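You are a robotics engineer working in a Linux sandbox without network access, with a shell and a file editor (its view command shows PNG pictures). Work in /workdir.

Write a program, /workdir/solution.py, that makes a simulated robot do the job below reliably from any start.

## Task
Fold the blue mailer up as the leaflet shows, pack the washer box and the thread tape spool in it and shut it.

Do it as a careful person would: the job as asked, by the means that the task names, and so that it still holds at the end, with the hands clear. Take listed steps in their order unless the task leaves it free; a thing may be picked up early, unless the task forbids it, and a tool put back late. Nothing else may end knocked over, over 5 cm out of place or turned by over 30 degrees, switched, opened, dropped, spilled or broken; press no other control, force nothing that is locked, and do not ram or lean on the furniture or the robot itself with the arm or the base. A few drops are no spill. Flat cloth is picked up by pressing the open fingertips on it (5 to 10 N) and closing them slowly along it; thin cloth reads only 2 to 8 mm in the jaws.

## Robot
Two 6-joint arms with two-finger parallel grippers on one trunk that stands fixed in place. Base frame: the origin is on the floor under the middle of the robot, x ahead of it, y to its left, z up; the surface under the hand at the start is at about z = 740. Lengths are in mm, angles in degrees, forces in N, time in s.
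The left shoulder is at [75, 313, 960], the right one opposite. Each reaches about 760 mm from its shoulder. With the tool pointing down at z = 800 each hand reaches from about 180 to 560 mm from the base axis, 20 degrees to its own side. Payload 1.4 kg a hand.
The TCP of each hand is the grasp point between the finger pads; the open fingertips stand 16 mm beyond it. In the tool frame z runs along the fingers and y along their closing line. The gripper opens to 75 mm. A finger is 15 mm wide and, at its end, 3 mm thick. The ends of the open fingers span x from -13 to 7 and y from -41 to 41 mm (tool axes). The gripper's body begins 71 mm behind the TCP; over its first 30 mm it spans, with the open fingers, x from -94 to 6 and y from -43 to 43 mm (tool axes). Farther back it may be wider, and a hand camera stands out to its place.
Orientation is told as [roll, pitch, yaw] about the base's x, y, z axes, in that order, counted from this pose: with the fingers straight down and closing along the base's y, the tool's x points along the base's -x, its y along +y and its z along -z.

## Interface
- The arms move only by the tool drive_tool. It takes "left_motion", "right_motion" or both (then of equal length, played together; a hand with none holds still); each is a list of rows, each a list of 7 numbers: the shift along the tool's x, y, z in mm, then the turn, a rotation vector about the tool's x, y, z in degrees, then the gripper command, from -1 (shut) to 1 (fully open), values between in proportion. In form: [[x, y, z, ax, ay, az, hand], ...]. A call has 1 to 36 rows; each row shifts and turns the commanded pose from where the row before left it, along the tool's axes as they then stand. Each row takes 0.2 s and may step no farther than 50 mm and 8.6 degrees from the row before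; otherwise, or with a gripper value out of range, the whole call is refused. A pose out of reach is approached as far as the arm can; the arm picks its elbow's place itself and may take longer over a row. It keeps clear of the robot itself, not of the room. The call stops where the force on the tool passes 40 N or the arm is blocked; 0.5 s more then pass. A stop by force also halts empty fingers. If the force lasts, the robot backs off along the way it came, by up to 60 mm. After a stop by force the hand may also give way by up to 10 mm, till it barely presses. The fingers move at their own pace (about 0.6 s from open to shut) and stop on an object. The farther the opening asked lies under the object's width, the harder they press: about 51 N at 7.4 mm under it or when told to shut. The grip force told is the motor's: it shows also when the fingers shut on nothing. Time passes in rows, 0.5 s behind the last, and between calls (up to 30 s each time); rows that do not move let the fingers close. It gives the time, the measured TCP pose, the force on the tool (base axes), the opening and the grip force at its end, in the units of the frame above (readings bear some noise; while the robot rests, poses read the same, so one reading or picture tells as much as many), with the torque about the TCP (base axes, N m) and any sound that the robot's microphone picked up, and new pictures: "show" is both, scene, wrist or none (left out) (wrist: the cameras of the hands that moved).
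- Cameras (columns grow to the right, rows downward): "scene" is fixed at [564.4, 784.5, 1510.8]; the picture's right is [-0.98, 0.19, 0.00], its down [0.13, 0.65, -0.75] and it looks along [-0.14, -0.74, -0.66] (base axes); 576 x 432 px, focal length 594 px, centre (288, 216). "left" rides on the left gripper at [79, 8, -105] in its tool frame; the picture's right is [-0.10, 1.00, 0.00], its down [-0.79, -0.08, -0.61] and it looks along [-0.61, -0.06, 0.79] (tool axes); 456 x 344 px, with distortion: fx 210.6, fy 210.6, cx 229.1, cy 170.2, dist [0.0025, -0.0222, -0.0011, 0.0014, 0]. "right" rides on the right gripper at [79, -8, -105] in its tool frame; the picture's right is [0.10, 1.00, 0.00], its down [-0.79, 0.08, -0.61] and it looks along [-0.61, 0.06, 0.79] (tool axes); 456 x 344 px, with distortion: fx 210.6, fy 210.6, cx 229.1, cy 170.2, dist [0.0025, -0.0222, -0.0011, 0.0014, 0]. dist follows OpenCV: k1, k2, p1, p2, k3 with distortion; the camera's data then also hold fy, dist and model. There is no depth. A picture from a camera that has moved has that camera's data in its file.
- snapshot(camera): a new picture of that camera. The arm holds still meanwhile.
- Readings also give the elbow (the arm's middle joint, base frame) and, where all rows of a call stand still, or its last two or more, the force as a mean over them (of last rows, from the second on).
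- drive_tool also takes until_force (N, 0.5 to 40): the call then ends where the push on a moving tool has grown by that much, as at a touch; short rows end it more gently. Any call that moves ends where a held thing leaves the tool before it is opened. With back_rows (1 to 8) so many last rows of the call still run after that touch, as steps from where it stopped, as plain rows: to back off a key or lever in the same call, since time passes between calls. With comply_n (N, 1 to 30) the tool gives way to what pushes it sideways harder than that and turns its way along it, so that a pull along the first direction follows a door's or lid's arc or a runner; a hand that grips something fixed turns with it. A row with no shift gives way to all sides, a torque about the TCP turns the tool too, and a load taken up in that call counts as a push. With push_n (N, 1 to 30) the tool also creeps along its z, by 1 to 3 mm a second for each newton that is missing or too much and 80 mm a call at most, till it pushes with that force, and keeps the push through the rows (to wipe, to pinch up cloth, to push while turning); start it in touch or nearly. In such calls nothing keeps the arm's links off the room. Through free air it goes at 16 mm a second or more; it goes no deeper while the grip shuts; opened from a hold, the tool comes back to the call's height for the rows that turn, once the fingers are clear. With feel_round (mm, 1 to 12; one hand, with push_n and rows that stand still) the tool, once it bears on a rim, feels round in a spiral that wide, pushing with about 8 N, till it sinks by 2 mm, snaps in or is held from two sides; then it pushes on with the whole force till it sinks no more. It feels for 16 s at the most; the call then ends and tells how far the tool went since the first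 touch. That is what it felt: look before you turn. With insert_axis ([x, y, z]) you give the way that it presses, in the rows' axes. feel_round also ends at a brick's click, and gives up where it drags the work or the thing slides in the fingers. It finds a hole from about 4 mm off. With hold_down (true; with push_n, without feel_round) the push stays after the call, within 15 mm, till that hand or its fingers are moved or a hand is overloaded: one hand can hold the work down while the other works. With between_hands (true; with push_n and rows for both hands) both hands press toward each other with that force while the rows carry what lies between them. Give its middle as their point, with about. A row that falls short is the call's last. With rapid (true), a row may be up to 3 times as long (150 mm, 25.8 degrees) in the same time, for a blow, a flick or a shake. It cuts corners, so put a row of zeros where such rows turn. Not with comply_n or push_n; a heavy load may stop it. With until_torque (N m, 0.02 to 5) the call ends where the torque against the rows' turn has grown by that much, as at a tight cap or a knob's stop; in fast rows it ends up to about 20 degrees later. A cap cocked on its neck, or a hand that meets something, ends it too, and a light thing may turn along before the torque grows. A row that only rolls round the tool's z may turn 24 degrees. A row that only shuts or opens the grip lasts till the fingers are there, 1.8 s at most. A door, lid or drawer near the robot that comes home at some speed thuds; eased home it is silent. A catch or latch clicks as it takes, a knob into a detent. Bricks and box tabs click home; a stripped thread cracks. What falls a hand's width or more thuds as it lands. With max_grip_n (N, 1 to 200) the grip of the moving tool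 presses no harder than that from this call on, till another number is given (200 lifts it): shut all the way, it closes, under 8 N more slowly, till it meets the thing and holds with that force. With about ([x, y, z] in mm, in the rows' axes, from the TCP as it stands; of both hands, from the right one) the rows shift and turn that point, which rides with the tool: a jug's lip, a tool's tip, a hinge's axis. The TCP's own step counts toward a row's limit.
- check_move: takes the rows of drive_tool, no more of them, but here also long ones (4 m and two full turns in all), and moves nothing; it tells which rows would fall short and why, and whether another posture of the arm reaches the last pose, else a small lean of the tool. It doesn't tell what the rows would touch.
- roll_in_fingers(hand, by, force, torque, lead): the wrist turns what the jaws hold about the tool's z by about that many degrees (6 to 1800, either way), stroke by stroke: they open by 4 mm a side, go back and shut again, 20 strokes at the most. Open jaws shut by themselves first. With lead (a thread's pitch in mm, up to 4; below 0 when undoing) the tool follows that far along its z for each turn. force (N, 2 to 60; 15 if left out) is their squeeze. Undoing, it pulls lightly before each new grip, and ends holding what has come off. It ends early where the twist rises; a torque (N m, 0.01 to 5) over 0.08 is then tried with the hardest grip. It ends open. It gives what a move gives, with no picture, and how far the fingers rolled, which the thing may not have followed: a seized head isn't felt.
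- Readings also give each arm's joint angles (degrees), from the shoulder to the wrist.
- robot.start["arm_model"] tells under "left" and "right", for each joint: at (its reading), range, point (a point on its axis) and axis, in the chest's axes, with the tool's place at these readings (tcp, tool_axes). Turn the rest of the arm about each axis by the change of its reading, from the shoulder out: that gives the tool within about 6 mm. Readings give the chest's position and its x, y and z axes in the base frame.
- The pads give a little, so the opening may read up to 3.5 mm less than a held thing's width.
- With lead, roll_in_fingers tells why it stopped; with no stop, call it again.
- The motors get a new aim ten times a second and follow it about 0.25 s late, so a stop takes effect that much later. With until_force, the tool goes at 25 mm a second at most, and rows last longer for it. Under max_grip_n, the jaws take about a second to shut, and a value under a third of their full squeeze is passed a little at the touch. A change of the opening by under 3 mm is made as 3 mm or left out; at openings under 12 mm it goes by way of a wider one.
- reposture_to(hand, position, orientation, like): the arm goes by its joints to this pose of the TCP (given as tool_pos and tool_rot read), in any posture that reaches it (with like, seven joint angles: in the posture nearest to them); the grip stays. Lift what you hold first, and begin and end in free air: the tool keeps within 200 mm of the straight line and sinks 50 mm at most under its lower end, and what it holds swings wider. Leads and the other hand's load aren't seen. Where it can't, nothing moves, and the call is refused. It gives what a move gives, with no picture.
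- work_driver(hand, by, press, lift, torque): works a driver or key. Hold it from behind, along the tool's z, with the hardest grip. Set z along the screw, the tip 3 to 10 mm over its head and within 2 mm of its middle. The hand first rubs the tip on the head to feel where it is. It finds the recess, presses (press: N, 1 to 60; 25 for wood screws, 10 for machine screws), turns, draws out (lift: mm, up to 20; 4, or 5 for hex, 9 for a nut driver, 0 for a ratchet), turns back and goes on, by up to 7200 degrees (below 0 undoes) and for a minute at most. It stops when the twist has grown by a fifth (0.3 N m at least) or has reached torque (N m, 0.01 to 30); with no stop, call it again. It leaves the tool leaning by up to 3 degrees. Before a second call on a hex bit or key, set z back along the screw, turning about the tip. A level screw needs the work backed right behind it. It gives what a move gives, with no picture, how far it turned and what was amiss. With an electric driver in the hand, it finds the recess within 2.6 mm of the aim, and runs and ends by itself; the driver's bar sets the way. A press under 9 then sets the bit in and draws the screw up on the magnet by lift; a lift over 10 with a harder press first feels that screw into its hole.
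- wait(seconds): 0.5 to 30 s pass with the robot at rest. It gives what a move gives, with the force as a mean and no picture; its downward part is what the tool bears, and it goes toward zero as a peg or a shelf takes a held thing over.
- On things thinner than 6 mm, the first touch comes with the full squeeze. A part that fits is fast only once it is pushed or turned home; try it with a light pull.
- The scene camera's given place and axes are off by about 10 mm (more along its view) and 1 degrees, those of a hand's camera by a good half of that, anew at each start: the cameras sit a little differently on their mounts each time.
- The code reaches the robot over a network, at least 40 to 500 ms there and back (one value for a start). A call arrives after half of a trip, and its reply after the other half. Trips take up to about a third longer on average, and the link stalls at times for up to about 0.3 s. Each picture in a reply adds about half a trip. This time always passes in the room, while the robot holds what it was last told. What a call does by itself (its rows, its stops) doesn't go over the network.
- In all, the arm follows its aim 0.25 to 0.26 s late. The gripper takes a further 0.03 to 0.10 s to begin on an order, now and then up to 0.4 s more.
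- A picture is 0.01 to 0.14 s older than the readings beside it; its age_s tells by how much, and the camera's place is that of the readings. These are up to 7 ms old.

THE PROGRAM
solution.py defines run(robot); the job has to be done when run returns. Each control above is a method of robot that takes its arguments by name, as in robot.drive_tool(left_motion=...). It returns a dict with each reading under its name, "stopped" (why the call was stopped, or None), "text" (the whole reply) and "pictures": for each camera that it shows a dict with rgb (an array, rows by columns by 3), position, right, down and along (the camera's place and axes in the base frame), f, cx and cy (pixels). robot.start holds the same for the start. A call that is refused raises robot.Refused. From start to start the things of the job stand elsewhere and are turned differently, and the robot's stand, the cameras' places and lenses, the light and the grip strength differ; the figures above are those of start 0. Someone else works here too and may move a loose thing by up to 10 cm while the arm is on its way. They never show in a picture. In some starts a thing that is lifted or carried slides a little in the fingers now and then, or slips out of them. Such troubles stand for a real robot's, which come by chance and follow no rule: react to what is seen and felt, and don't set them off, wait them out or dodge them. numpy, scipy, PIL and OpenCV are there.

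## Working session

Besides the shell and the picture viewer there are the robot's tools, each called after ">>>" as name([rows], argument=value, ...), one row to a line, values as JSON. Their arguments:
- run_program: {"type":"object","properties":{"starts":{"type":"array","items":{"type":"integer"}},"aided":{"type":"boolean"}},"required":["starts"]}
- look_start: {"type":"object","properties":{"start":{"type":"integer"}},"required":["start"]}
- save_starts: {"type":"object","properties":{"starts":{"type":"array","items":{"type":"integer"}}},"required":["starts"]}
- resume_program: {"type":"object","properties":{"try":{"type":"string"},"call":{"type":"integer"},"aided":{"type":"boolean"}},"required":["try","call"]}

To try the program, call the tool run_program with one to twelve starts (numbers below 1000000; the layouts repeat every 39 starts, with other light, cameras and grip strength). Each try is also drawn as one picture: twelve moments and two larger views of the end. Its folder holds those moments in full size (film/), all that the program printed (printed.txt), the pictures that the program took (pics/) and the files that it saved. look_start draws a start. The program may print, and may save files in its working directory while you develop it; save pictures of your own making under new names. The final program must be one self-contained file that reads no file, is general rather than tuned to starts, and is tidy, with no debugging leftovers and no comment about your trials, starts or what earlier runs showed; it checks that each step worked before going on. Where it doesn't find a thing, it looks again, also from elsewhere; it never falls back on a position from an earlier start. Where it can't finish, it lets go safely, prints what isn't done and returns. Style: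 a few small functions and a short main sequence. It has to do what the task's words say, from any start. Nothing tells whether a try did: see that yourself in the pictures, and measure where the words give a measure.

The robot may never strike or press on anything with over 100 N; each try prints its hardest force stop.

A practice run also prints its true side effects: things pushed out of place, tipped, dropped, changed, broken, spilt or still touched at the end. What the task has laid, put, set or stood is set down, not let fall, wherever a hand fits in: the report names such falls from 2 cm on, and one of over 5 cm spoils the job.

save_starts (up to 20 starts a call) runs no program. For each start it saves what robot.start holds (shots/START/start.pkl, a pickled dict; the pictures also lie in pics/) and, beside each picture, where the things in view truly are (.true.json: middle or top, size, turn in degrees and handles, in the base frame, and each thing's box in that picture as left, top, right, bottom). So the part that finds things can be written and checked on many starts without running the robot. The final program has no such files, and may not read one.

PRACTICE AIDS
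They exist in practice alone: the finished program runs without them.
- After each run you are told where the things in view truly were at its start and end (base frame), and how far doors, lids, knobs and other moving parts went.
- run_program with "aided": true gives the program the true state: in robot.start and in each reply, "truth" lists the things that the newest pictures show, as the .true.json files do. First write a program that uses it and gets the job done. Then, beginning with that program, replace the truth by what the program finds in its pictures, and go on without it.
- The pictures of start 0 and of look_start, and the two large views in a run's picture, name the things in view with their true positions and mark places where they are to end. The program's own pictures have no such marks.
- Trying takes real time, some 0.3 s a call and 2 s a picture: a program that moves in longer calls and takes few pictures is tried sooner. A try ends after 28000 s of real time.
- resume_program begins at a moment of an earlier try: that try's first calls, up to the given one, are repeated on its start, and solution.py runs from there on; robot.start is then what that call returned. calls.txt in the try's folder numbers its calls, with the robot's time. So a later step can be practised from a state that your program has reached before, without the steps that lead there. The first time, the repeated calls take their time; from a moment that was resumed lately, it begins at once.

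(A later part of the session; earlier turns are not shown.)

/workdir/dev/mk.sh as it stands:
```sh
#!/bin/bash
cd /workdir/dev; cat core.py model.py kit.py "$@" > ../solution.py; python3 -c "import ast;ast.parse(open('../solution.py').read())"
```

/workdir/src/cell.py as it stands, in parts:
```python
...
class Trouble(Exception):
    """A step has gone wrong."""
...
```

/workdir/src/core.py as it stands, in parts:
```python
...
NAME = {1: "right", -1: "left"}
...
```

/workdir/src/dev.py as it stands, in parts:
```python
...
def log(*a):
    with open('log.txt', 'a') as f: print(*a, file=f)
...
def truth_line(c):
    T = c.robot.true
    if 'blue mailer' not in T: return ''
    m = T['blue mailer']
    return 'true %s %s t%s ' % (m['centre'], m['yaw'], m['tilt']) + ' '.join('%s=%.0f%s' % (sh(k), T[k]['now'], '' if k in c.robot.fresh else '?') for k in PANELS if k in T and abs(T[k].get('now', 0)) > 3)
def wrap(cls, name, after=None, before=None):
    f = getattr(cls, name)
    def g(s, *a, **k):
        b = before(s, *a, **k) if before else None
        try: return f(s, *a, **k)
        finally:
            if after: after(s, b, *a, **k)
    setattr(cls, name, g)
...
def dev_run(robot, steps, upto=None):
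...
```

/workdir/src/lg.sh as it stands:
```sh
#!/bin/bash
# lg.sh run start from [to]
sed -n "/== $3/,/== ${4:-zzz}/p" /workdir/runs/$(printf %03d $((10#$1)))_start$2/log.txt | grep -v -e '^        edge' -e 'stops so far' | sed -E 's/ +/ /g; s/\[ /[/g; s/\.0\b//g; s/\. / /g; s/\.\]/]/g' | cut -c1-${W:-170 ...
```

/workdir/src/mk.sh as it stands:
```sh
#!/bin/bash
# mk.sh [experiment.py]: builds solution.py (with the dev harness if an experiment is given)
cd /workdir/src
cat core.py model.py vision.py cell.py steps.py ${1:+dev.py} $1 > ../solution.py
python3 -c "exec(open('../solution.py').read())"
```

```bash
cd /workdir/src; W=190 ./lg.sh 72 4 wingR shut | cut -c1-190; echo; W=190 ./lg.sh 72 33 wingL shut
```

```text
== wingR (call 167)
 #170 take_lid:1395 t482 l p[-59 49 85] e[-0.2 -4.8 -2.7] o2.4
 LOOK 171 take_lid:1399 cpu 0.7 est [409.5 -74.4 -97.1] front=88 back=87 Ro=91 Rt=88 Ri=84 Rfe=94 Rbe=94 Lo=90 Lt=86 Li=92 Lfe=91 Lbe=91
 true [412, -76, 741] -97 t0 front=89 back=90 Ro=90? Rt=93 Ri=86? Rfe=90? Rbe=90? Lo=90 Lt=93 Li=86 Lfe=90 Lbe=90
 #172 work:773 t487 r p[109 34 108] e[1.9 -2.4 0.1] o0 | l p[-58 51 84] e[-0.5 -5.7 -3.1] o2.4
 #173 work:773 t489 r p[90 39 106] e[-2.9 -5.5 -1.4] o45.5 | l p[-58 51 85] e[1 -6.6 -2.3] o2.4
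 #174 work:773 t490 r p[54 40 98] e[0.2 -2.7 -0.2] o29.7 | l p[-58 51 85] e[0.8 -6.4 -2.5] o2.4
 #175 work:773 t492 r p[51 47 96] e[1.8 -2 0 ] o14.3 | l p[-58 51 85] e[0.3 -6.7 -2.6] o2.4
 #177 work:773 t500 r p[131 35 127] e[-0.8 1.8 1.2] o46.9 | l p[-58 51 85] e[4 -8 -2.6] o2.4
 #178 fold_wing:1427 t503 r p[188 -58 150] e[0.1 -1.2 0.4] o74.5
 LOOK 179 fold_wing:1428 cpu 0.8 est [403.8 -80.4 -97.6] front=89 back=89 Ro=90 Rt=88 Ri=84 Rfe=94 Rbe=94 Rw=78 Lo=91 Lt=86 Li=92 Lfe=91 Lbe=92
 true [405, -82, 742] -98 t0 front=89 back=90 Ro=90? Rt=93 Ri=86? Rfe=90? Rbe=90? Rw=80 Lo=90 Lt=93 Li=86 Lfe=90 Lbe=90
TROUBLE fold_first_wing a wing doesn't stay in
 #180 get_clear:1555 t507 l p[-120 57 161] e[-0.8 -3 -2 ] o26.2
 #181 get_clear:1556 t510 l p[-194 -58 150] e[0.4 -3.3 -0.4] o74.9
 LOOK 183 attempt:1564 cpu 1.3 est [403.6 -82 -97.7] front=89 back=90 Ro=91 Rt=87 Ri=84 Rfe=93 Rbe=94 Rw=79 Lo=91 Lt=84 Li=92 Lfe=90 Lbe=92
 true [405, -82, 741] -98 t0 front=89? back=90? Ro=90 Rt=93 Ri=86 Rfe=90 Rbe=90 Rw=80 Lo=90 Lt=93 Li=86 Lfe=90 Lbe=90
 #184 take_lid:1395 t518 l p[-62 54 86] e[-3.3 -0.3 -1.3] o2.4
 LOOK 185 take_lid:1399 cpu 0.7 est [407.8 -81.4 -97.2] front=88 back=90 Ro=90 Rt=87 Ri=84 Rfe=93 Rbe=94 Rw=79 Lo=91 Lt=84 Li=91 Lfe=90 Lbe=93
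 true [409, -83, 742] -97 t0 front=89 back=90 Ro=90? Rt=93 Ri=86? Rfe=90? Rbe=90? Rw=80 Lo=90 Lt=93 Li=86 Lfe=90 Lbe=90
 #186 work:773 t523 r p[99 20 104] e[-8.6 -11.9 -3.7] o0 | l p[-61 49 86] e[-3.4 1.4 -1.4] o2.4
 #187 work:773 t524 r p[81 25 106] e[-12 -15.7 -1.5] o46.5 | l p[-61 48 87] e[-1.6 2.9 -0.8] o2.4
 #188 work:773 t526 r p[61 28 94] e[2.2 -8.4 -4.2] o28.7 | l p[-61 47 86] e[-6.7 7.3 -1 ] o2.4
 #189 work:773 t527 r p[59 34 93] e[4.6 -8.8 -2.6] o13.6 | l p[-60 47 86] e[-11.4 11.5 -1.4] o2.4
 #191 work:773 t535 r p[134 29 123] e[0.5 -1.6 -2.7] o45.8 | l p[-60 45 86] e[-8.8 13.1 -1.3] o2.4
 #192 fold_wing:1427 t538 r p[188 -85 149] e[-0.1 -0.9 -1.4] o74.5
 LOOK 193 fold_wing:1428 cpu 0.7 est [425.1 -78.9 -94.3] front=88 back=91 Ro=90 Rt=88 Ri=84 Rfe=94 Rbe=94 Rw=91 Lo=91 Lt=84 Li=91 Lfe=90 Lbe=93
 true [428, -81, 741] -94 t0 front=90 back=90 Ro=90? Rt=93 Ri=86? Rfe=90? Rbe=90? Rw=93 Lo=90 Lt=93 Li=86 Lfe=90 Lbe=90
== flap (call 192)
 #194 work:773 t544 r p[26 48 203] e[2.1 -1.7 -5.1] o0 | l p[-59 49 86] e[-6.7 10.9 -1.3] o2.4
 #195 work:773 t545 r p[28 36 202] e[1.6 -0.5 -4.2] o0 | l p[-59 49 86] e[-7.6 10.5 -1.6] o2.4
 #196 work:773 t546 r p[27 31 200] e[2.8 5.8 0.4] o0 | l p[-59 48 86] e[-6.8 9.5 -1.4] o2.4
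 #197 work:773 t547 r p[29 27 198] e[2.4 8 2.5] o0 | l p[-59 48 86] e[-7.9 10.1 -1.9] o2.4
 #198 work:773 t547 r p[29 26 195] e[3.2 8.8 3.6] o0 | l p[-59 48 86] e[-8.5 10.4 -1.7] o2.4
 #199 work:773 t548 r p[29 24 190] e[3.2 8.2 1 ] o0 | l p[-59 49 86] e[-8.8 10.5 -1.9] o2.4
 #200 work:773 t549 r p[28 25 187] e[3.4 10.6 2.4] o0 | l p[-59 49 85] e[-8.6 10.5 -2.1] o2.4
 #201 work:773 t550 r p[28 24 184] e[3.1 10.5 1.6] o0 | l p[-59 49 85] e[-8.7 10.4 -2.2] o2.4
 #202 work:773 t550 r p[28 25 181] e[3 11.2 2.3] o0 | l p[-59 49 85] e[-8.8 10.1 -2.4] o2.4
 #203 work:773 t551 r p[28 27 179] e[3 13.9 2.1] o0 | l p[-59 49 85] e[-8.7 10.1 -2.1] o2.4
 #204 work:773 t552 r p[27 28 178] e[2.4 15 2.7] o0 | l p[-59 49 85] e[-8.6 9.9 -2.1] o2.4
 #205 work:773 t553 r p[28 28 177] e[2.6 15.6 2.2] o0 | l p[-59 49 85] e[-8.5 9.9 -2.1] o2.4
 #206 work:773 t554 r p[27 28 177] e[2.5 15.6 2.6] o0 | l p[-59 49 86] e[-8.3 9.9 -1.9] o2.4
 #207 work:773 t554 r p[28 29 177] e[2.4 16.1 2.8] o0 | l p[-59 49 85] e[-8.5 9.8 -2.1] o2.4
 #208 work:773 t555 r p[27 29 177] e[2.6 16.3 2.5] o0 | l p[-59 49 85] e[-8.3 9.9 -2 ] o2.4
 #210 work:773 t562 r p[43 25 241] e[-1.2 1.5 -1.7] o0 | l p[-59 49 86] e[-4.1 4.2 -1.5] o2.4
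 #211 fold_flap:1460 t566 r p[184 -70 150] e[-1.1 0.6 -0.2] o74.9
 LOOK 212 fold_flap:1461 cpu 0.8 est [414.7 -80 -97.7] front=88 back=92 flap=14 Ro=90 Rt=87 Ri=84 Rfe=94 Rbe=93 Rw=92 Lo=91 Lt=84 Li=91 Lfe=90 Lbe=93
 true [416, -83, 742] -98 t0 front=90 back=91 flap=14 Ro=90? Rt=93 Ri=86? Rfe=90? Rbe=90? Rw=93 Lo=90 Lt=93 Li=87 Lfe=90 Lbe=90
TROUBLE fold_flap the flap doesn't stay bent
 #213 get_clear:1555 t569 l p[-111 47 162] e[-0.6 3.8 -1.3] o26.2
 #214 get_clear:1556 t572 l p[-192 -65 151] e[-0.5 0.6 1 ] o74.9
 LOOK 216 attempt:1564 cpu 1.4 est [414 -82.9 -97.6] front=89 back=92 flap=16 Ro=91 Rt=88 Ri=84 Rfe=93 Rbe=94 Rw=92 Lo=91 Lt=84 Li=91 Lfe=90 Lbe=93
 true [416, -83, 741] -98 t0 front=90? back=91? flap=14? Ro=90 Rt=93 Ri=86 Rfe=90 Rbe=90 Rw=93 Lo=90 Lt=93 Li=87 Lfe=90 Lbe=90
 #217 take_lid:1395 t580 l p[-61 54 87] e[-2.2 0.1 -0.1] o2.4
 LOOK 218 take_lid:1399 cpu 0.8 est [419.5 -81.5 -97.7] front=89 back=92 flap=16 Ro=91 Rt=88 Ri=84 Rfe=93 Rbe=94 Rw=92 Lo=91 Lt=83 Li=91 Lfe=90 Lbe=93
 true [420, -84, 742] -98 t0 front=90 back=91 flap=14 Ro=90? Rt=93 Ri=86? Rfe=90? Rbe=90? Rw=93 Lo=90 Lt=93 Li=87 Lfe=90 Lbe=90
 #219 work:773 t586 r p[28 45 206] e[0.3 -6.2 -2.2] o0 | l p[-59 50 87] e[-4.4 2.7 -0.3] o2.4
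 #220 work:773 t586 r p[28 37 205] e[2.2 -4.2 -1.7] o0 | l p[-59 50 87] e[-4.9 3.2 -0.6] o2.4
 #221 work:773 t587 r p[27 34 202] e[2.4 6.1 4.2] o0 | l p[-59 50 87] e[-4.9 2.8 -0.5] o2.4
 #222 work:773 t588 r p[28 28 200] e[2.2 4.5 4.8] o0 | l p[-59 50 87] e[-5.3 3.1 -0.9] o2.4
 #223 work:773 t589 r p[28 22 194] e[2.6 1.1 4 ] o0 | l p[-59 50 86] e[-5.4 3.2 -1 ] o2.4
 #224 work:773 t590 r p[28 13 179] e[2.6 -5.7 -3.8] o0 | l p[-59 50 86] e[-5.2 3.3 -1.1] o2.4
 #225 work:773 t591 r p[25 15 165] e[2.8 -4.4 -2.8] o0 | l p[-59 50 87] e[-2.8 1.7 -0.3] o2.4
 #226 work:773 t591 r p[25 18 160] e[1.4 -1.2 -1.1] o0 | l p[-59 50 87] e[-1.7 1.3 -0.1] o2.4
 #228 work:773 t598 r p[53 20 243] e[4.1 -1 -0.7] o0 | l p[-59 50 87] e[-1.7 1.9 -0.2] o2.4
 #229 fold_flap:1460 t601 r p[188 -73 151] e[2.1 -1.3 0.8] o74.5
 LOOK 230 fold_flap:1461 cpu 0.8 est [419 -83.5 -97.1] front=89 back=91 flap=63 Ro=91 Rt=88 Ri=84 Rfe=93 Rbe=94 Rw=92 Lo=91 Lt=83 Li=91 Lfe=90 Lbe=93
 true [421, -85, 742] -97 t0 front=90 back=90 flap=61 Ro=90? Rt=93 Ri=86? Rfe=90? Rbe=90? Rw=93 Lo=90 Lt=93 Li=87 Lfe=90 Lbe=90
== wingL (call 229)
 #231 let_go:1048 t608 l p[-195 -67 149] e[0.6 0.5 -0.6] o74.9
 LOOK 233 fold_second_wing:1468 cpu 1.5 est [417.9 -86.1 -97.2] front=89 back=91 flap=64 Ro=92 Rt=88 Ri=84 Rfe=94 Rbe=94 Rw=92 Lo=92 Lt=82 Li=90 Lfe=92 Lbe=94
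 true [421, -85, 741] -97 t0 front=90? back=90? flap=61? Ro=90 Rt=93 Ri=86 Rfe=90 Rbe=90 Rw=93 Lo=90 Lt=93 Li=87 Lfe=90 Lbe=90
 #234 take_flap:1406 t616 r p[42 38 173] e[-2 1.3 -1.8] o2.1
 LOOK 235 take_flap:1409 cpu 0.8 est [415.9 -89.3 -97.5] front=90 back=91 flap=64 Ro=92 Rt=88 Ri=84 Rfe=94 Rbe=95 Rw=92 Lo=91 Lt=82 Li=90 Lfe=91 Lbe=94
 true [421, -85, 742] -97 t0 front=90 back=90 flap=62 Ro=90 Rt=93 Ri=86 Rfe=90 Rbe=90 Rw=93 Lo=90? Lt=93 Li=87? Lfe=90? Lbe=90?
 #236 work:773 t622 l p[-111 36 104] e[-3.4 1.7 -4.2] o0 | r p[38 40 173] e[-1.7 1.9 -1.7] o2.1
 #237 work:773 t623 l p[-92 48 109] e[-1.1 1.6 1 ] o45.5 | r p[40 40 173] e[-4.2 1 -1.5] o2.1
 #238 work:773 t624 l p[-56 40 99] e[-0.6 -3.3 0.1] o28.7 | r p[39 40 173] e[-3.7 1.5 -1.8] o2.1
 #239 work:773 t625 l p[-57 46 96] e[-5 -1.2 0.4] o14 | r p[39 39 172] e[-1.3 2.6 -2.1] o2.1
 #241 work:773 t634 l p[-137 35 128] e[-2.5 1.7 1.3] o46.2 | r p[38 39 172] e[-2.6 2.1 -2.2] o2.1
 #242 fold_wing:1427 t637 l p[-200 -68 150] e[0 1.5 0.1] o74.9
 LOOK 243 fold_wing:1428 cpu 0.7 est [417.4 -87.3 -97.3] front=92 back=89 flap=64 Ro=91 Rt=87 Ri=84 Rfe=93 Rbe=93 Rw=92 Lo=90 Lt=82 Li=90 Lfe=91 Lbe=94 Lw=94
 true [420, -84, 743] -97 t1 front=90 back=90 flap=63 Ro=90 Rt=93 Ri=86 Rfe=90 Rbe=90 Rw=93 Lo=90? Lt=92 Li=87? Lfe=90? Lbe=90? Lw=94
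 #244 let_go:1048 t644 r p[179 -68 149] e[-1.2 1.3 -1.5] o73.1
 LOOK 246 fold_second_wing:1472 cpu 1.5 est [416 -84.2 -97.4] front=90 back=91 flap=64 Ro=91 Rt=87 Ri=84 Rfe=93 Rbe=94 Rw=93 Lo=91 Lt=82 Li=90 Lfe=91 Lbe=94 Lw=95
 true [420, -84, 741] -97 t0 front=90? back=90? flap=63? Ro=90 Rt=93 Ri=86 Rfe=90 Rbe=90 Rw=93 Lo=90 Lt=92 Li=87 Lfe=90 Lbe=90 Lw=94
== shut (call 244)

== wingL (call 156)
 #158 let_go:1048 t490 l p[-191 -52 151] e[0.7 -0.7 0.8] o75
 LOOK 160 fold_second_wing:1468 cpu 1.4 est [398.4 -6.2 -91 ] front=88 back=91 flap=67 Ro=91 Rt=87 Ri=93 Rfe=91 Rbe=91 Rw=98 Lo=93 Lt=94 Li=89 Lfe=93 Lbe=83
 true [408, -1, 741] -91 t0 front=90? back=90? flap=66? Ro=90 Rt=93 Ri=86 Rfe=90 Rbe=90 Rw=97 Lo=90 Lt=93 Li=86 Lfe=90 Lbe=90
 #161 take_flap:1406 t498 r p[44 37 170] e[-0.1 2.3 -2.9] o2.2
 LOOK 162 take_flap:1409 cpu 0.7 est [398.6 -8.7 -91.2] front=88 back=91 flap=67 Ro=92 Rt=87 Ri=93 Rfe=91 Rbe=91 Rw=97 Lo=91 Lt=94 Li=89 Lfe=93 Lbe=83
 true [409, -1, 742] -91 t0 front=90 back=90 flap=67 Ro=90 Rt=93 Ri=86 Rfe=90 Rbe=90 Rw=97 Lo=90? Lt=93 Li=86? Lfe=90? Lbe=90?
 #163 work:773 t504 l p[-110 35 105] e[-1.6 1.4 -2.4] o0 | r p[41 37 170] e[0.6 3 -2.5] o2
 #164 work:773 t506 l p[-88 43 106] e[3 -3.7 -1.2] o45.8 | r p[41 37 171] e[-2.3 1.4 -2.4] o2
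 #165 work:773 t507 l p[-53 39 99] e[1.8 -3.2 0.7] o29 | r p[41 37 170] e[-2.1 1.6 -2.6] o2
 #166 work:773 t508 l p[-53 45 96] e[-1.7 -2.8 0.2] o14.3 | r p[40 37 170] e[-0.6 2.1 -2.5] o2
 #168 work:773 t517 l p[-134 32 124] e[1.5 0.5 -2.2] o46 | r p[41 37 170] e[-0.4 2.1 -2.5] o2
 #169 fold_wing:1427 t520 l p[-199 -50 150] e[-0.4 0.7 0.1] o73
 LOOK 170 fold_wing:1428 cpu 0.8 est [396.8 -6 -90.3] front=88 back=91 flap=68 Ro=92 Rt=87 Ri=93 Rfe=91 Rbe=91 Rw=97 Lo=90 Lt=94 Li=90 Lfe=93 Lbe=88 Lw=77
 true [405, 0, 742] -90 t0 front=90? back=90 flap=68 Ro=90 Rt=93 Ri=86 Rfe=90 Rbe=90 Rw=97 Lo=90? Lt=93 Li=86? Lfe=90 Lbe=90? Lw=77
TROUBLE fold_second_wing a wing doesn't stay in
 #171 get_clear:1555 t524 r p[87 -3 241] e[0.2 0.8 1 ] o26
 #172 get_clear:1556 t529 r p[185 -45 151] e[1.2 1.2 0.8] o75
 LOOK 174 attempt:1564 cpu 1.4 est [396.1 -4 -90.4] front=89 back=91 flap=68 Ro=92 Rt=86 Ri=92 Rfe=92 Rbe=92 Rw=98 Lo=92 Lt=92 Li=88 Lfe=92 Lbe=91 Lw=77
 true [405, 0, 741] -90 t0 front=90? back=90? flap=66? Ro=90 Rt=93 Ri=86 Rfe=90 Rbe=90 Rw=97 Lo=90 Lt=93 Li=87 Lfe=90 Lbe=90 Lw=77
 #175 take_flap:1406 t538 r p[44 36 170] e[-0.4 -0.2 -2.6] o2
 LOOK 176 take_flap:1409 cpu 0.7 est [396.7 -5.7 -90.5] front=88 back=92 lid=-3 flap=68 Ro=92 Rt=86 Ri=92 Rfe=92 Rbe=92 Rw=98 Lo=91 Lt=92 Li=88 Lfe=91 Lbe=91 Lw=77
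 true [406, 1, 742] -90 t0 front=90? back=90 flap=66 Ro=90 Rt=93 Ri=86 Rfe=90 Rbe=90 Rw=97 Lo=90? Lt=93 Li=87? Lfe=90 Lbe=90? Lw=77
 #177 work:773 t544 l p[-103 23 106] e[4.8 -10.5 -1.7] o0 | r p[41 35 171] e[0.1 1 -1.9] o2
 #178 work:773 t545 l p[-81 26 106] e[11.8 -19.2 -1.7] o46.4 | r p[42 36 171] e[-1.7 0.6 -1.9] o2
 #179 work:773 t547 l p[-63 31 94] e[-4.2 -6.8 -5.2] o28.6 | r p[41 36 171] e[2.5 3.6 -2.1] o2.2
 #180 work:773 t548 l p[-61 35 93] e[-4.9 -7 -2.4] o13.4 | r p[41 35 171] e[9.1 8.2 -2.5] o2.2
 #182 work:773 t557 l p[-137 28 124] e[0.3 -1.4 -2 ] o46.2 | r p[41 36 170] e[11.1 10 -2.8] o2.2
 #183 fold_wing:1427 t560 l p[-200 -76 150] e[1.8 -1.3 0.4] o75
 LOOK 184 fold_wing:1428 cpu 0.8 est [426.4 -17.8 -95.5] front=88 back=94 flap=65 Ro=91 Rt=86 Ri=92 Rfe=92 Rbe=92 Rw=97 Lo=91 Lt=92 Li=88 Lfe=91 Lbe=90 Lw=97
 true [434, -11, 741] -95 t0 front=90 back=91 lid=6 flap=59 Ro=90 Rt=93 Ri=86 Rfe=90 Rbe=90 Rw=97 Lo=90? Lt=93 Li=87? Lfe=90? Lbe=90? Lw=96
 #185 let_go:1048 t568 r p[178 -60 150] e[-0.3 -0.1 -0.5] o73
 LOOK 187 fold_second_wing:1472 cpu 1.4 est [417.2 -9.1 -93.5] front=88 back=93 flap=63 Ro=91 Rt=85 Ri=91 Rfe=93 Rbe=93 Rw=97 Lo=92 Lt=92 Li=87 Lfe=92 Lbe=92 Lw=96
 true [426, -5, 741] -93 t0 front=90? back=91? lid=6? flap=59? Ro=90 Rt=93 Ri=86 Rfe=90 Rbe=90 Rw=97 Lo=90 Lt=93 Li=87 Lfe=90 Lbe=90 Lw=96
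== shut (call 185)
```

```bash
cd /workdir/src; cat > x4.py <<'E'
NAMES='survey clearS clearW slide measure swing front back earRF earRB earLF earLB sideL sideR packS packW wingR flap wingL shut'.split()
STEPS=[(n,*s[1:]) for n,s in zip(NAMES,STEPS)]+[('end',None)]
SPLIT=('work',)
def DO(cell, step, *args): step(cell, *args); raise Trouble('done')
def run(robot): dev_run(robot,STEPS,'end')
E
./mk.sh x4.py; ls ../runs/072_start4/st_*; sed -n 160,180p ../runs/072_start4/calls.txt | cut -c1-150
```

```text
../runs/072_start4/st_007_clearS.pkl
../runs/072_start4/st_020_clearW.pkl
../runs/072_start4/st_028_slide.pkl
../runs/072_start4/st_049_measure.pkl
../runs/072_start4/st_064_swing.pkl
../runs/072_start4/st_072_front.pkl
../runs/072_start4/st_076_back.pkl
../runs/072_start4/st_082_earRF.pkl
../runs/072_start4/st_089_earRB.pkl
../runs/072_start4/st_093_earLF.pkl
../runs/072_start4/st_102_earLB.pkl
../runs/072_start4/st_106_sideL.pkl
../runs/072_start4/st_125_sideR.pkl
../runs/072_start4/st_145_packS.pkl
../runs/072_start4/st_156_packW.pkl
../runs/072_start4/st_167_wingR.pkl
../runs/072_start4/st_192_flap.pkl
../runs/072_start4/st_229_wingL.pkl
../runs/072_start4/st_244_shut.pkl
../runs/072_start4/st_266_end.pkl
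160 455.7 s snapshot
161 458.0 s drive_tool
162 458.1 s snapshot
163 461.2 s drive_tool
164 466.4 s drive_tool
165 468.6 s drive_tool
166 470.6 s drive_tool
167 473.8 s drive_tool
168 473.9 s snapshot
169 473.9 s snapshot
170 481.8 s drive_tool
171 481.9 s snapshot
172 487.1 s drive_tool
173 488.6 s drive_tool
174 490.2 s drive_tool
175 491.7 s drive_tool
176 498.2 s wait
177 500.4 s drive_tool
178 503.4 s drive_tool
179 503.4 s snapshot
180 506.9 s drive_tool
```

>>> resume_program(try="072_start4", call=167, aided=true)

```text
start 4: the program ran to its end; ended at 514 s after 67 calls; force stops 0; side effects: returns lid is still touched; returns left dust is still touched; picture: runs/073_start4/film.png
truly, at the start (base frame, mm): blue mailer middle [519.0, -269.0, 741.0], turned 121.0 degrees; washer box middle [595.0, 117.0, 749.0], turned 22.0 degrees; blue mailer inside top [515.0, -271.0, 743.0], turned 121.0 degrees; thread tape spool middle [679.0, -20.0, 748.0], turned 55.0 degrees; blue mailer right lid wing middle [327.0, -271.0, 741.0], turned to 0.0 degrees (shut 90.0, open 0.0); blue mailer right back ear middle [393.0, -218.0, 741.0], turned to 0.0 degrees (shut 90.0, open 0.0); blue mailer lid middle [378.0, -354.0, 741.0], turned to -0.0 degrees (shut 90.0, open 0.0); blue mailer tuck flap middle [312.0, -395.0, 741.0], turned to -0.0 degrees (shut 90.0, open 0.0); blue mailer back wall middle [448.0, -312.0, 741.0], turned to -0.0 degrees (shut 90.0, open 0.0); blue mailer right outer wall middle [458.0, -168.0, 741.0], turned to -0.0 degrees (shut 90.0, open 0.0); blue mailer right wall top middle [441.0, -141.0, 741.0], turned to 0.0 degrees (shut 90.0, open 0.0); blue mailer right inner wall middle [424.0, -114.0, 741.0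], turned to 0.0 degrees (shut 90.0, open 0.0); blue mailer left lid wing middle [429.0, -438.0, 741.0], turned to 0.0 degrees (shut 90.0, open 0.0); blue mailer left back ear middle [505.0, -404.0, 741.0], turned to 0.0 degrees (shut 90.0, open 0.0); blue mailer right front ear middle [532.0, -134.0, 741.0], turned to -0.0 degrees (shut 90.0, open 0.0); blue mailer front wall middle [589.0, -226.0, 741.0], turned to 0.0 degrees (shut 90.0, open 0.0)
truly, at the end (base frame, mm): blue mailer middle [409.0, -77.0, 742.0], turned -97.0 degrees; washer box middle [426.0, -46.0, 752.0], turned -7.0 degrees; blue mailer inside top [413.0, -77.0, 743.0], turned -97.0 degrees; thread tape spool middle [425.0, -107.0, 751.0], turned 67.0 degrees; blue mailer left lid wing middle [476.0, 13.0, 853.0], turned to 1.1 degrees (shut 90.0, open 0.0); blue mailer left wall top middle [420.0, 8.0, 799.0], turned to 92.7 degrees (shut 90.0, open 0.0); blue mailer lid middle [463.0, -84.0, 852.0], turned to -1.2 degrees (shut 90.0, open 0.0); blue mailer left inner wall middle [419.0, 4.0, 771.0], turned to 86.6 degrees (shut 90.0, open 0.0); blue mailer left outer wall middle [420.0, 11.0, 771.0], turned to 89.5 degrees (shut 90.0, open 0.0); blue mailer back wall middle [462.0, -84.0, 771.0], turned to 90.1 degrees (shut 90.0, open 0.0); blue mailer tuck flap middle [465.0, -84.0, 930.0], turned to -1.2 degrees (shut 90.0, open 0.0); blue mailer front wall middle [355.0, -70.0, 770.0], turned to 89.5 degrees (shut 90.0, open 0.0); blue mailer right lid wing middle [432.0, -157.0, 853.0], turned to 92.4 degrees (shut 90.0, open 0.0); blue mailer right wall top middle [398.0, -161.0, 799.0], turned to 92.9 degrees (shut 90.0, open 0.0); blue mailer right inner wall middle [398.0, -157.0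, 771.0], turned to 86.4 degrees (shut 90.0, open 0.0); blue mailer right outer wall middle [397.0, -165.0, 771.0], turned to 89.5 degrees (shut 90.0, open 0.0)
truly, parts that move: blue mailer right lid wing turns from 90 (shut) to 0 (open) degrees: 0 at the start, -1.4 to 161.5 on the way, 92.4 at the end; blue mailer right back ear turns from 90 (shut) to 0 (open) degrees: 0 at the start, -3.7 to 157.5 on the way, 89.5 at the end; blue mailer lid turns from 90 (shut) to 0 (open) degrees: -0 at the start, -1.2 to 3.6 on the way, -1.2 at the end; blue mailer tuck flap turns from 90 (shut) to 0 (open) degrees: -0 at the start, -1.5 to 0.4 on the way, -1.2 at the end; blue mailer back wall turns from 90 (shut) to 0 (open) degrees: -0 at the start, -0 to 137.6 on the way, 90.1 at the end; blue mailer right outer wall turns from 90 (shut) to 0 (open) degrees: -0 at the start, -0.8 to 90.4 on the way, 89.5 at the end; blue mailer right wall top turns from 90 (shut) to 0 (open) degrees: 0 at the start, -0.4 to 99.2 on the way, 92.9 at the end; blue mailer right inner wall turns from 90 (shut) to 0 (open) degrees: 0 at the start, 0 to 109 on the way, 86.4 at the end
FAILED wingR done
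```

```bash
cd /workdir/src; cat > x4.py <<'E'
NAMES='survey clearS clearW slide measure swing front back earRF earRB earLF earLB sideL sideR packS packW wingR flap wingL shut'.split()
STEPS=[(n,*s[1:]) for n,s in zip(NAMES,STEPS)]+[('end',None)]
def shots(c):
    c.robot.fresh = set(); ims = [c.robot.snapshot(camera='scene')['pictures']['scene']['rgb']] + [c.robot.snapshot(camera=NAME[s])['pictures'][NAME[s]]['rgb'] for s in (-1, 1)]
    cv2.imwrite('s%03d.png' % (c.robot.n - 3), np.hstack([cv2.resize(i, (576, 432)) for i in ims])[..., ::-1]); log('       ', truth_line(c))
wrap(Cell, 'wait', lambda c, b, *a: shots(c), lambda c, *a: shots(c))
def DO(cell, step, *args): step(cell, *args); raise Trouble('done')
def run(robot): dev_run(robot,STEPS,'end')
E
./mk.sh x4.py; W=190 ./lg.sh 73 4 wingR | cut -c1-170
```

```text
== wingR (call 167)
 #168 take_lid:1395 t481 l p[-59 50 86] e[0 -4.3 -2 ] o2.4
 LOOK 169 take_lid:1399 cpu 0.8 est [410.4 -74.5 -97.1] front=88 back=87 Ro=91 Rt=88 Ri=84 Rfe=93 Rbe=94 Lo=90 Lt=87 Li=93 Lfe=91 Lbe=91
 true [412, -76, 742] -97 t0 front=89 back=90 Ro=90? Rt=93 Ri=86? Rfe=90? Rbe=90? Lo=90 Lt=93 Li=86 Lfe=90 Lbe=90
 #170 work:773 t485 r p[157 64 126] e[0.4 -2.4 -2 ] o0 | l p[-58 50 86] e[-0 -4.3 -2 ] o2.4
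 true [412, -76, 742] -97 t0 front=89 back=90 Ro=90 Rt=93 Ri=86 Rfe=90? Rbe=90 Lo=90 Lt=93 Li=86 Lfe=90 Lbe=90?
 #174 work:773 t486 r p[110 72 108] e[-2.1 -1.9 0.7] o0 | l p[-58 50 86] e[0.1 -4.2 -2 ] o2.4
 true [412, -76, 742] -97 t0 front=89 back=90 Ro=90 Rt=93 Ri=86 Rfe=90? Rbe=90? Lo=90 Lt=93 Li=86 Lfe=90? Lbe=90?
 #178 work:773 t488 r p[112 48 106] e[-0.4 0.7 -1.2] o0 | l p[-58 50 85] e[-0.3 -4.1 -2.1] o2.4
 true [411, -75, 742] -98 t0 front=89 back=90 Ro=90 Rt=93 Ri=86 Rfe=90? Rbe=90? Rw=14 Lo=90 Lt=93 Li=86 Lfe=90? Lbe=90?
 #182 work:773 t489 r p[107 35 107] e[-0.2 -0.2 -0.5] o0 | l p[-58 50 86] e[-0.1 -4.2 -2 ] o2.4
 true [411, -75, 742] -98 t0 front=89 back=90 Ro=90 Rt=93 Ri=86 Rfe=90? Rbe=90? Rw=30 Lo=90 Lt=93 Li=86 Lfe=90? Lbe=90?
 #186 work:773 t490 r p[100 26 107] e[2 -0 -0.2] o0 | l p[-58 50 86] e[0.1 -4.7 -2 ] o2.4
 true [410, -75, 742] -99 t0 front=89 back=90 Ro=90 Rt=93 Ri=86 Rfe=90? Rbe=90? Rw=48 Lo=90 Lt=93 Li=86 Lfe=90? Lbe=90?
 #190 work:773 t491 r p[92 39 107] e[-1.2 -5.4 -0.9] o45.5 | l p[-58 50 86] e[1.5 -5.3 -1.7] o2.4
 true [410, -76, 742] -98 t0 front=89 back=90 Ro=90 Rt=93 Ri=86 Rfe=90? Rbe=90? Rw=81 Lo=90 Lt=93 Li=86 Lfe=90? Lbe=90?
 #194 work:773 t492 r p[79 35 107] e[-3.2 -6.9 0.4] o45.5 | l p[-58 50 86] e[1.9 -5.8 -1.7] o2.4
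 true [410, -76, 742] -98 t0 front=89 back=90 Ro=90 Rt=93 Ri=86 Rfe=90? Rbe=90? Rw=101 Lo=90 Lt=93 Li=86 Lfe=90? Lbe=90?
 #198 work:773 t494 r p[62 34 103] e[-4.2 -8.6 0.6] o42.3 | l p[-58 50 86] e[1.6 -5.8 -1.7] o2.4
 true [410, -76, 741] -98 t0 front=89 back=90 Ro=90 Rt=93 Ri=86 Rfe=90? Rbe=90? Rw=120 Lo=90 Lt=93 Li=86 Lfe=90? Lbe=90?
 #202 work:773 t495 r p[53 39 99] e[-1 -5.2 0.1] o29 | l p[-58 50 86] e[1.2 -6 -1.9] o2.4
 true [410, -76, 742] -98 t0 front=89 back=90 Ro=90 Rt=93 Ri=86 Rfe=90? Rbe=90? Rw=138 Lo=90 Lt=93 Li=86 Lfe=90? Lbe=90?
 #206 work:773 t496 r p[52 44 97] e[1 -3 1.4] o18.9 | l p[-58 50 85] e[0.7 -6.3 -2.3] o2.4
 true [409, -76, 742] -98 t0 front=89 back=90 Ro=90 Rt=93 Ri=86 Rfe=90? Rbe=90? Rw=153 Lo=90 Lt=93 Li=86 Lfe=90? Lbe=90?
 #210 work:773 t498 r p[50 47 95] e[0.7 -3.6 -0.6] o14.3 | l p[-58 51 85] e[0.7 -7.2 -2.1] o2.4
 true [409, -76, 742] -98 t0 front=89 back=90 Ro=90 Rt=93 Ri=86 Rfe=90? Rbe=90? Rw=162 Lo=90 Lt=93 Li=87 Lfe=90? Lbe=90?
 #215 work:773 t506 r p[53 39 95] e[-0 -5.4 -3.7] o31.8 | l p[-58 51 86] e[1.1 -7.2 -1.8] o2.4
 true [408, -76, 742] -98 t0 front=89 back=90 Ro=90 Rt=93 Ri=86 Rfe=90? Rbe=90? Rw=137 Lo=90 Lt=93 Li=87 Lfe=90? Lbe=90?
 #219 work:773 t507 r p[69 38 102] e[-0.9 -3.6 -1.6] o43.4 | l p[-58 51 85] e[0.7 -7.1 -2.1] o2.4
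 true [409, -77, 742] -97 t0 front=89 back=90 Ro=90 Rt=93 Ri=86 Rfe=90? Rbe=90? Rw=118 Lo=90 Lt=93 Li=87 Lfe=90? Lbe=90?
 #223 work:773 t509 r p[96 40 106] e[-0.2 -2.9 -1.2] o46.5 | l p[-58 51 86] e[0.7 -7.1 -1.9] o2.4
 true [409, -77, 742] -97 t0 front=89 back=90 Ro=90 Rt=93 Ri=86 Rfe=90? Rbe=90? Rw=92 Lo=90 Lt=93 Li=87 Lfe=90? Lbe=90?
 #227 work:773 t510 r p[136 31 126] e[1.1 -0.9 -0.3] o46.5 | l p[-58 51 86] e[0.8 -7.1 -2 ] o2.4
 true [409, -77, 742] -97 t0 front=90 back=90 Ro=90 Rt=93 Ri=86 Rfe=90? Rbe=90? Rw=92 Lo=90 Lt=93 Li=87 Lfe=90? Lbe=90?
 #231 fold_wing:1427 t513 r p[191 -57 151] e[-1 0.7 0.5] o74.9
 LOOK 232 fold_wing:1428 cpu 0.7 est [407.4 -74.7 -97.6] front=88 back=89 Ro=91 Rt=88 Ri=84 Rfe=94 Rbe=94 Rw=92 Lo=90 Lt=86 Li=92 Lfe=91 Lbe=91
 true [409, -77, 742] -97 t0 front=90 back=90 Ro=90 Rt=93 Ri=86 Rfe=90? Rbe=90? Rw=92 Lo=90 Lt=93 Li=87 Lfe=90? Lbe=90?
FAILED wingR done
 true [409, -77, 742] -97 t0 front=90 back=90 Ro=90 Rt=93 Ri=86 Rfe=90? Rbe=90? Rw=92 Lo=90 Lt=93 Li=87 Lfe=90? Lbe=90?
end 513.4 cpu 4
```

>>> resume_program(try="072_start4", call=167, aided=true)

```text
start 4: the program ran to its end; ended at 503 s after 18 calls; force stops 0; side effects: returns lid is still touched; returns left dust is still touched; picture: runs/074_start4/film.png
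truly, at the start (base frame, mm): blue mailer middle [519.0, -269.0, 741.0], turned 121.0 degrees; washer box middle [595.0, 117.0, 749.0], turned 22.0 degrees; blue mailer inside top [515.0, -271.0, 743.0], turned 121.0 degrees; thread tape spool middle [679.0, -20.0, 748.0], turned 55.0 degrees; blue mailer right lid wing middle [327.0, -271.0, 741.0], turned to 0.0 degrees (shut 90.0, open 0.0); blue mailer right back ear middle [393.0, -218.0, 741.0], turned to 0.0 degrees (shut 90.0, open 0.0); blue mailer lid middle [378.0, -354.0, 741.0], turned to -0.0 degrees (shut 90.0, open 0.0); blue mailer tuck flap middle [312.0, -395.0, 741.0], turned to -0.0 degrees (shut 90.0, open 0.0); blue mailer back wall middle [448.0, -312.0, 741.0], turned to -0.0 degrees (shut 90.0, open 0.0); blue mailer right outer wall middle [458.0, -168.0, 741.0], turned to -0.0 degrees (shut 90.0, open 0.0); blue mailer right wall top middle [441.0, -141.0, 741.0], turned to 0.0 degrees (shut 90.0, open 0.0); blue mailer right inner wall middle [424.0, -114.0, 741.0], turned to 0.0 degrees (shut 90.0, open 0.0); blue mailer left lid wing middle [429.0, -438.0, 741.0], turned to 0.0 degrees (shut 90.0, open 0.0); blue mailer left back ear middle [505.0, -404.0, 741.0], turned to 0.0 degrees (shut 90.0, open 0.0); blue mailer right front ear middle [532.0, -134.0, 741.0], turned to -0.0 degrees (shut 90.0, open 0.0); blue mailer front wall middle [589.0, -226.0, 741.0], turned to 0.0 degrees (shut 90.0, open 0.0)
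truly, at the end (base frame, mm): blue mailer middle [410.0, -77.0, 742.0], turned -97.0 degrees; washer box middle [427.0, -46.0, 752.0], turned -7.0 degrees; blue mailer inside top [414.0, -78.0, 743.0], turned -97.0 degrees; thread tape spool middle [426.0, -108.0, 751.0], turned 67.0 degrees; blue mailer left lid wing middle [476.0, 13.0, 853.0], turned to 1.0 degrees (shut 90.0, open 0.0); blue mailer left wall top middle [421.0, 7.0, 799.0], turned to 92.8 degrees (shut 90.0, open 0.0); blue mailer lid middle [464.0, -85.0, 852.0], turned to -0.6 degrees (shut 90.0, open 0.0); blue mailer left inner wall middle [420.0, 3.0, 771.0], turned to 86.5 degrees (shut 90.0, open 0.0); blue mailer left outer wall middle [421.0, 10.0, 771.0], turned to 89.5 degrees (shut 90.0, open 0.0); blue mailer back wall middle [463.0, -85.0, 771.0], turned to 89.9 degrees (shut 90.0, open 0.0); blue mailer tuck flap middle [465.0, -85.0, 930.0], turned to -1.2 degrees (shut 90.0, open 0.0); blue mailer front wall middle [356.0, -70.0, 770.0], turned to 89.4 degrees (shut 90.0, open 0.0); blue mailer right lid wing middle [433.0, -157.0, 853.0], turned to 92.0 degrees (shut 90.0, open 0.0); blue mailer right wall top middle [399.0, -162.0, 799.0], turned to 93.0 degrees (shut 90.0, open 0.0); blue mailer right inner wall middle [399.0, -158.0, 771.0], turned to 86.3 degrees (shut 90.0, open 0.0); blue mailer right outer wall middle [398.0, -165.0, 771.0], turned to 89.5 degrees (shut 90.0, open 0.0)
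truly, parts that move: blue mailer right lid wing turns from 90 (shut) to 0 (open) degrees: 0 at the start, -1.4 to 161.5 on the way, 92 at the end; blue mailer right back ear turns from 90 (shut) to 0 (open) degrees: 0 at the start, 0 to 0 on the way, 0 at the end; blue mailer lid turns from 90 (shut) to 0 (open) degrees: -0 at the start, -0.6 to -0 on the way, -0.6 at the end; blue mailer tuck flap turns from 90 (shut) to 0 (open) degrees: -0 at the start, -1.2 to -0 on the way, -1.2 at the end; blue mailer back wall turns from 90 (shut) to 0 (open) degrees: -0 at the start, -0 to 89.9 on the way, 89.9 at the end; blue mailer right outer wall turns from 90 (shut) to 0 (open) degrees: -0 at the start, -0 to 89.5 on the way, 89.5 at the end; blue mailer right wall top turns from 90 (shut) to 0 (open) degrees: 0 at the start, 0 to 93 on the way, 93 at the end; blue mailer right inner wall turns from 90 (shut) to 0 (open) degrees: 0 at the start, 0 to 86.3 on the way, 86.3 at the end
FAILED wingR done
```

```bash
cd /workdir/src; grep -B3 "TROUBLE fold_first" ../runs/064_start11/log.txt ../runs/065_start14/log.txt | cut -c1-220 | grep true; W=175 ./lg.sh 69 6 sideL packS | head -90
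```

```text
../runs/064_start11/log.txt-        true [404.0, -16.0, 742.0] -91.0 t0 front=89 back=90 Ro=90? Rt=93 Ri=86? Rfe=90? Rbe=90? Rw=86 Lo=90 Lt=93 Li=87 Lfe=90 Lbe=90
../runs/065_start14/log.txt-        true [402.0, -6.0, 742.0] -91.0 t0 front=89 back=90 Ro=90? Rt=93 Ri=86? Rfe=90? Rbe=90? Rw=83 Lo=90 Lt=93 Li=87 Lfe=90 Lbe=90
== sideL (call 99)
 #101 raise_side:1137 t349 r p[52 -53 55] e[1.7 0.3 1.8] o2.4
 #102 raise_side:1138 t352 l p[-186 1 48] e[0.6 -0.7 1.8] o0
 #103 raise_side:1140 t353 r p[44 -53 38] e[1.1 0.4 2.6] o2.7
 #104 raise_side:1141 t356 l p[-103 -0 84] e[-1 -2.3 -0.9] o54.1
 #105 fold_side:1197 t359 l p[-66 2 56] e[0.8 2 3.6] o47.9
 #106 let_go:1047 t365 r p[189 -48 151] e[-0.8 -1.2 0.7] o75.1
 #107 hold_upright:1159 t371 r p[64 53 111] e[2.3 2.6 -2.5] o2.4
 #108 fold_side:1205 t373 l p[-75 4 37] e[3.8 3.6 6.1] o21.8
 #110 seat_tabs:1170 t380 l p[-68 3 6] e[-0.2 3.1 2.2] o38.8
 #111 seat_tabs:1172 t383 l p[-81 2 14] e[-1.4 -2.3 -2.6] o9.2
 #112 work:773 t386 l p[-89 7 5] e[-8.2 -9.4 -11.7] o15.6 | r p[64 57 111] e[-3.3 -7.7 -2.9] o2.4
 #113 work:773 t389 l p[-77 11 94] e[2.5 1.2 2.5] o59.8 | r p[65 54 113] e[-2.9 -4.2 -0.7] o2.4
 #114 press_side:1183 t396 l p[-61 -10 56] e[1.9 -4.2 -5.2] o0
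 #116 press_side:1185 t404 l p[-185 -37 150] e[0.9 1.3 0.2] o75.1
 #117 let_go:1047 t410 r p[194 -40 152] e[0 0.3 1.7] o73.1
 LOOK 119 fold_side:1211 cpu 1.8 est [387.3 12.3 -90 ] front=82 back=81 Rt=4 Rfe=97 Rbe=87 Lo=53 Lt=47 Li=61 Lfe=92 Lbe=88
 true [383, 10, 741] -90 t0 front=85? back=88? Rfe=93 Rbe=88 Lo=52 Lt=48 Li=63 Lfe=88 Lbe=86
TROUBLE fold_side the side has sprung open
 LOOK 121 attempt:1563 cpu 1.2 est [387.3 12.3 -90 ] front=82 back=80 Rt=4 Rfe=97 Rbe=89 Lo=53 Lt=47 Li=62 Lfe=92 Lbe=87
 true [383, 10, 741] -90 t0 front=85? back=88? Rfe=93 Rbe=88 Lo=52 Lt=48 Li=63 Lfe=88 Lbe=86
 #122 take_front_wall:1077 t423 r p[48 -45 34] e[-1.4 -3 -1.6] o2.4
 LOOK 123 take_front_wall:1082 cpu 0.8 est [393.8 9.8 -88.9] front=89 back=78 Rt=4 Rfe=96 Rbe=87 Lo=53 Lt=49 Li=62 Lfe=92 Lbe=87
 true [390, 8, 742] -89 t0 front=90 back=78 Rfe=93 Rbe=88 Lo=52? Lt=48 Li=63 Lfe=88 Lbe=86?
 #124 fold_side:1200 t429 l p[-71 -5 51] e[-3.4 -3.9 -1.3] o49
 #125 let_go:1047 t434 r p[192 -45 149] e[0.8 0.6 -1.2] o75.1
 #126 hold_upright:1159 t440 r p[63 51 113] e[1.1 1.3 -0 ] o2
 #127 fold_side:1205 t442 l p[-79 -5 26] e[-0.5 -6.4 -4.4] o22.1
 #129 seat_tabs:1170 t449 l p[-71 -2 6] e[-2.9 -1.6 1.6] o38.4
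 #130 seat_tabs:1172 t452 l p[-81 -1 14] e[-1.1 -4.2 -1.3] o8.8
 #131 work:773 t455 l p[-89 1 7] e[-7.8 -9.2 -8.6] o15.6 | r p[63 53 113] e[-4.5 -6.5 -0.4] o2.4
 #132 work:773 t458 l p[-83 6 90] e[-0.8 -0.9 -0.9] o59.5 | r p[63 52 113] e[-3.6 -4.7 0.1] o2
 TEXT 133 heard: click, click
 #133 press_side:1183 t465 l p[-71 -17 53] e[-9 -12.2 -8.1] o0
 #135 press_side:1185 t474 l p[-187 -37 153] e[-1.2 -0.9 3.2] o75.1
 #136 let_go:1047 t480 r p[193 -41 151] e[-1.3 0 1 ] o73.8
 LOOK 138 fold_side:1211 cpu 1.4 est [385.2 10.7 -89.4] front=88 back=89 Rt=4 Rfe=97 Rbe=89 Lo=90 Lt=95 Li=93 Lfe=90 Lbe=89
 true [381, 9, 741] -89 t0 front=88? back=89? Rfe=93 Rbe=88 Lo=90 Lt=93 Li=86 Lfe=89 Lbe=90
== sideR (call 136)
 #139 take_front_wall:1077 t489 l p[-42 -48 35] e[-1.3 -7.3 -0.9] o2.4
 LOOK 140 take_front_wall:1082 cpu 0.6 est [390.5 9.5 -90 ] front=89 back=90 Rt=3 Rfe=97 Rbe=90 Lo=91 Lt=94 Li=92 Lfe=89 Lbe=87
 true [387, 6, 741] -90 t0 front=90 back=89 Rfe=93 Rbe=88? Lo=90 Lt=93 Li=86 Lfe=90 Lbe=90
 #141 raise_side:1137 t492 l p[-50 -54 49] e[-3 -4.5 -5 ] o2.4
 #142 raise_side:1138 t495 r p[193 4 46] e[2.1 -2.2 -0.4] o0
 #143 raise_side:1140 t496 l p[-43 -54 34] e[-2.4 -1.8 -1 ] o2.4
 #144 raise_side:1141 t500 r p[105 2 83] e[0.5 -1.3 -2.4] o54.4
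 #145 fold_side:1197 t503 r p[69 3 52] e[2.1 3.5 0.1] o48.3
 #146 fold_side:1205 t504 r p[79 5 35] e[-0.5 5 4 ] o21.1
 #148 seat_tabs:1170 t512 r p[72 4 7] e[3.9 3.8 2.9] o38.8
 #149 seat_tabs:1172 t514 r p[85 4 14] e[5.3 0.9 -3.1] o9.2
 TEXT 150 heard: click, click
 #150 work:773 t517 r p[96 -1 5] e[11.7 -3.8 -11.4] o15.6 | l p[-42 -53 33] e[-2.9 -11.7 -2.3] o2.4
 #151 work:773 t520 r p[84 -1 90] e[2.4 0.6 -2.3] o59.5 | l p[-43 -53 35] e[-0.9 -8.4 -0.5] o2.4
 #152 press_side:1183 t527 r p[69 -14 51] e[6.8 -8.7 -9.7] o0
 #154 press_side:1185 t536 r p[194 -37 150] e[1.1 1.6 0.1] o75.1
 #155 let_go:1047 t541 l p[-187 -45 146] e[0.8 -3 -4 ] o73.4
 LOOK 157 fold_side:1211 cpu 1.3 est [392.6 7.9 -89.6] front=90 back=89 Ro=91 Rt=93 Ri=86 Rfe=95 Rbe=91 Lo=91 Lt=92 Li=90 Lfe=90 Lbe=89
 true [387, 6, 741] -90 t0 front=90? back=89? Ro=90 Rt=93 Ri=86 Rfe=90 Rbe=90 Lo=90 Lt=93 Li=87 Lfe=90 Lbe=90
== packS (call 155)
```

```bash
cd /workdir; for f in runs/0{65,69,72}*/log.txt; do a=$(grep -A1 "LOOK .* crease_front" $f | grep -o -E "(front|back)=[-0-9]+" | tr '\n' ' '); b=$(grep -A1 "LOOK .* crease_back" $f | grep -o -E "(front|back)=[-0-9]+" | tr '\n' ' '); echo "$(echo $f | cut -c6-17) $a | $b" | sed 's/front=/f/g; s/back=/b/g'; done; W=175 src/lg.sh 72 2 swing earRF; ls runs/072_start2/st_*swing* runs/072_start33/st_*swing* runs/072_start4/st_*swing*
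```

```text
065_start14/ f82 b42 f82 b42  | f81 b80 f82 b138 
065_start15/ f82 b40 f82 b41  | f81 b80 f82 b137 
065_start16/ f81 b41 f82 b41  | f81 b79 f81 b137 
065_start17/ f82 b41 f82 b41  | f81 b80 f82 b137 
065_start19/ f82 b41 f82 b42  | f82 b79 f82 b137 
065_start20/ f82 b42 f82 b42  | f82 b78 f82 b137 
065_start21/ f82 b42 f82 b43  | f82 b79 f82 b138 
065_start23/ f81 b42 f82 b42  | f81 b79 f82 b137 
065_start24/ f81 b43 f82 b43  | f81 b80 f82 b137 
065_start25/ f82 b42 f82 b42  | f82 b80 f82 b138 
065_start26/ f82 b43 f81 b42  | f82 b79 f81 b137 
065_start27/ f81 b43 f82 b43  | f81 b80 f82 b138 
069_start12/ f82 b42 f82 b42  | f82 b79 f82 b138 
069_start28/ f82 b43 f82 b43  | f81 b79 f82 b137 
069_start30/ f82 b42 f82 b43  | f81 b79 f82 b137 
069_start31/ f82 b41 f82 b42  | f82 b79 f81 b137 
069_start32/ f82 b43 f82 b43  | f80 b80 f81 b137 
069_start33/  | 
069_start34/ f82 b42 f82 b41  | f81 b79 f82 b138 
069_start35/ f82 b41 f82 b42  | f81 b80 f82 b138 
069_start37/ f82 b42 f82 b42  | f81 b79 f82 b138 
069_start38/ f81 b42 f82 b42  | f81 b80 f82 b138 
069_start6/l f81 b42 f82 b42  | f81 b80 f82 b137 
069_start72/  | 
072_start111 f82 b43 f82 b42  | f81 b80 f82 b138 
072_start150 f82 b44 f82 b43  | f82 b80 f82 b138 
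072_start2/l f82 b42 f82 b42  | f82 b79 f82 b137 
072_start33/ f82 b44 f82 b43  | f81 b80 f82 b138 
072_start4/l f81 b42 f81 b42  | f81 b80 f81 b138 
072_start72/ f81 b44 f82 b42  | f81 b80 f82 b138 
== swing (call 45)
 #48 swing_floor:1014 t89 r p[57 83 6] e[1.5 -0.5 0.5] o0
 #50 swing_floor:1016 t101 l p[-50 121 157] e[0.2 3.1 0.9] o72.1
 #52 swing_floor:1018 t109 l p[-43 -23 120] e[0.8 -1.1 -1.5] o2.4
 #53 swing_floor:1021 t113 r p[247 90 148] e[-0.1 -0.9 -2.4] o74.9
== front (call 53)
 #54 crease_front:1031 t120 l p[53 -12 26] e[-2.5 3.7 2.2] o2.4
 #56 crease_front:1037 t136 l p[-41 -55 37] e[2.6 1.5 1.7] o2.4
 #57 let_go:1048 t141 l p[-178 -83 149] e[0.4 -0.9 -0.7] o74.5
 LOOK 59 crease_front:1040 cpu 1.6 est [403.3 65.4 -92.3] front=82 back=42
 true [412, 61, 741] -93 t0 front=82 back=42?
== back (call 57)
 #60 crease_back:1060 t148 r p[105 74 38] e[1.1 2.2 9.1] o2.1
 #61 crease_back:1063 t152 r p[100 33 34] e[-3.9 4.5 11.3] o2.1
 #63 crease_back:1065 t170 r p[202 -25 150] e[0.9 -0.1 -0.3] o74.9
 LOOK 65 crease_back:1067 cpu 1.6 est [415.5 80.7 -92.8] front=82 back=79
 true [425, 75, 741] -94 t0 front=82? back=137?
== earRF (call 63)
runs/072_start2/st_045_swing.pkl
runs/072_start33/st_029_swing.pkl
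runs/072_start4/st_064_swing.pkl
```

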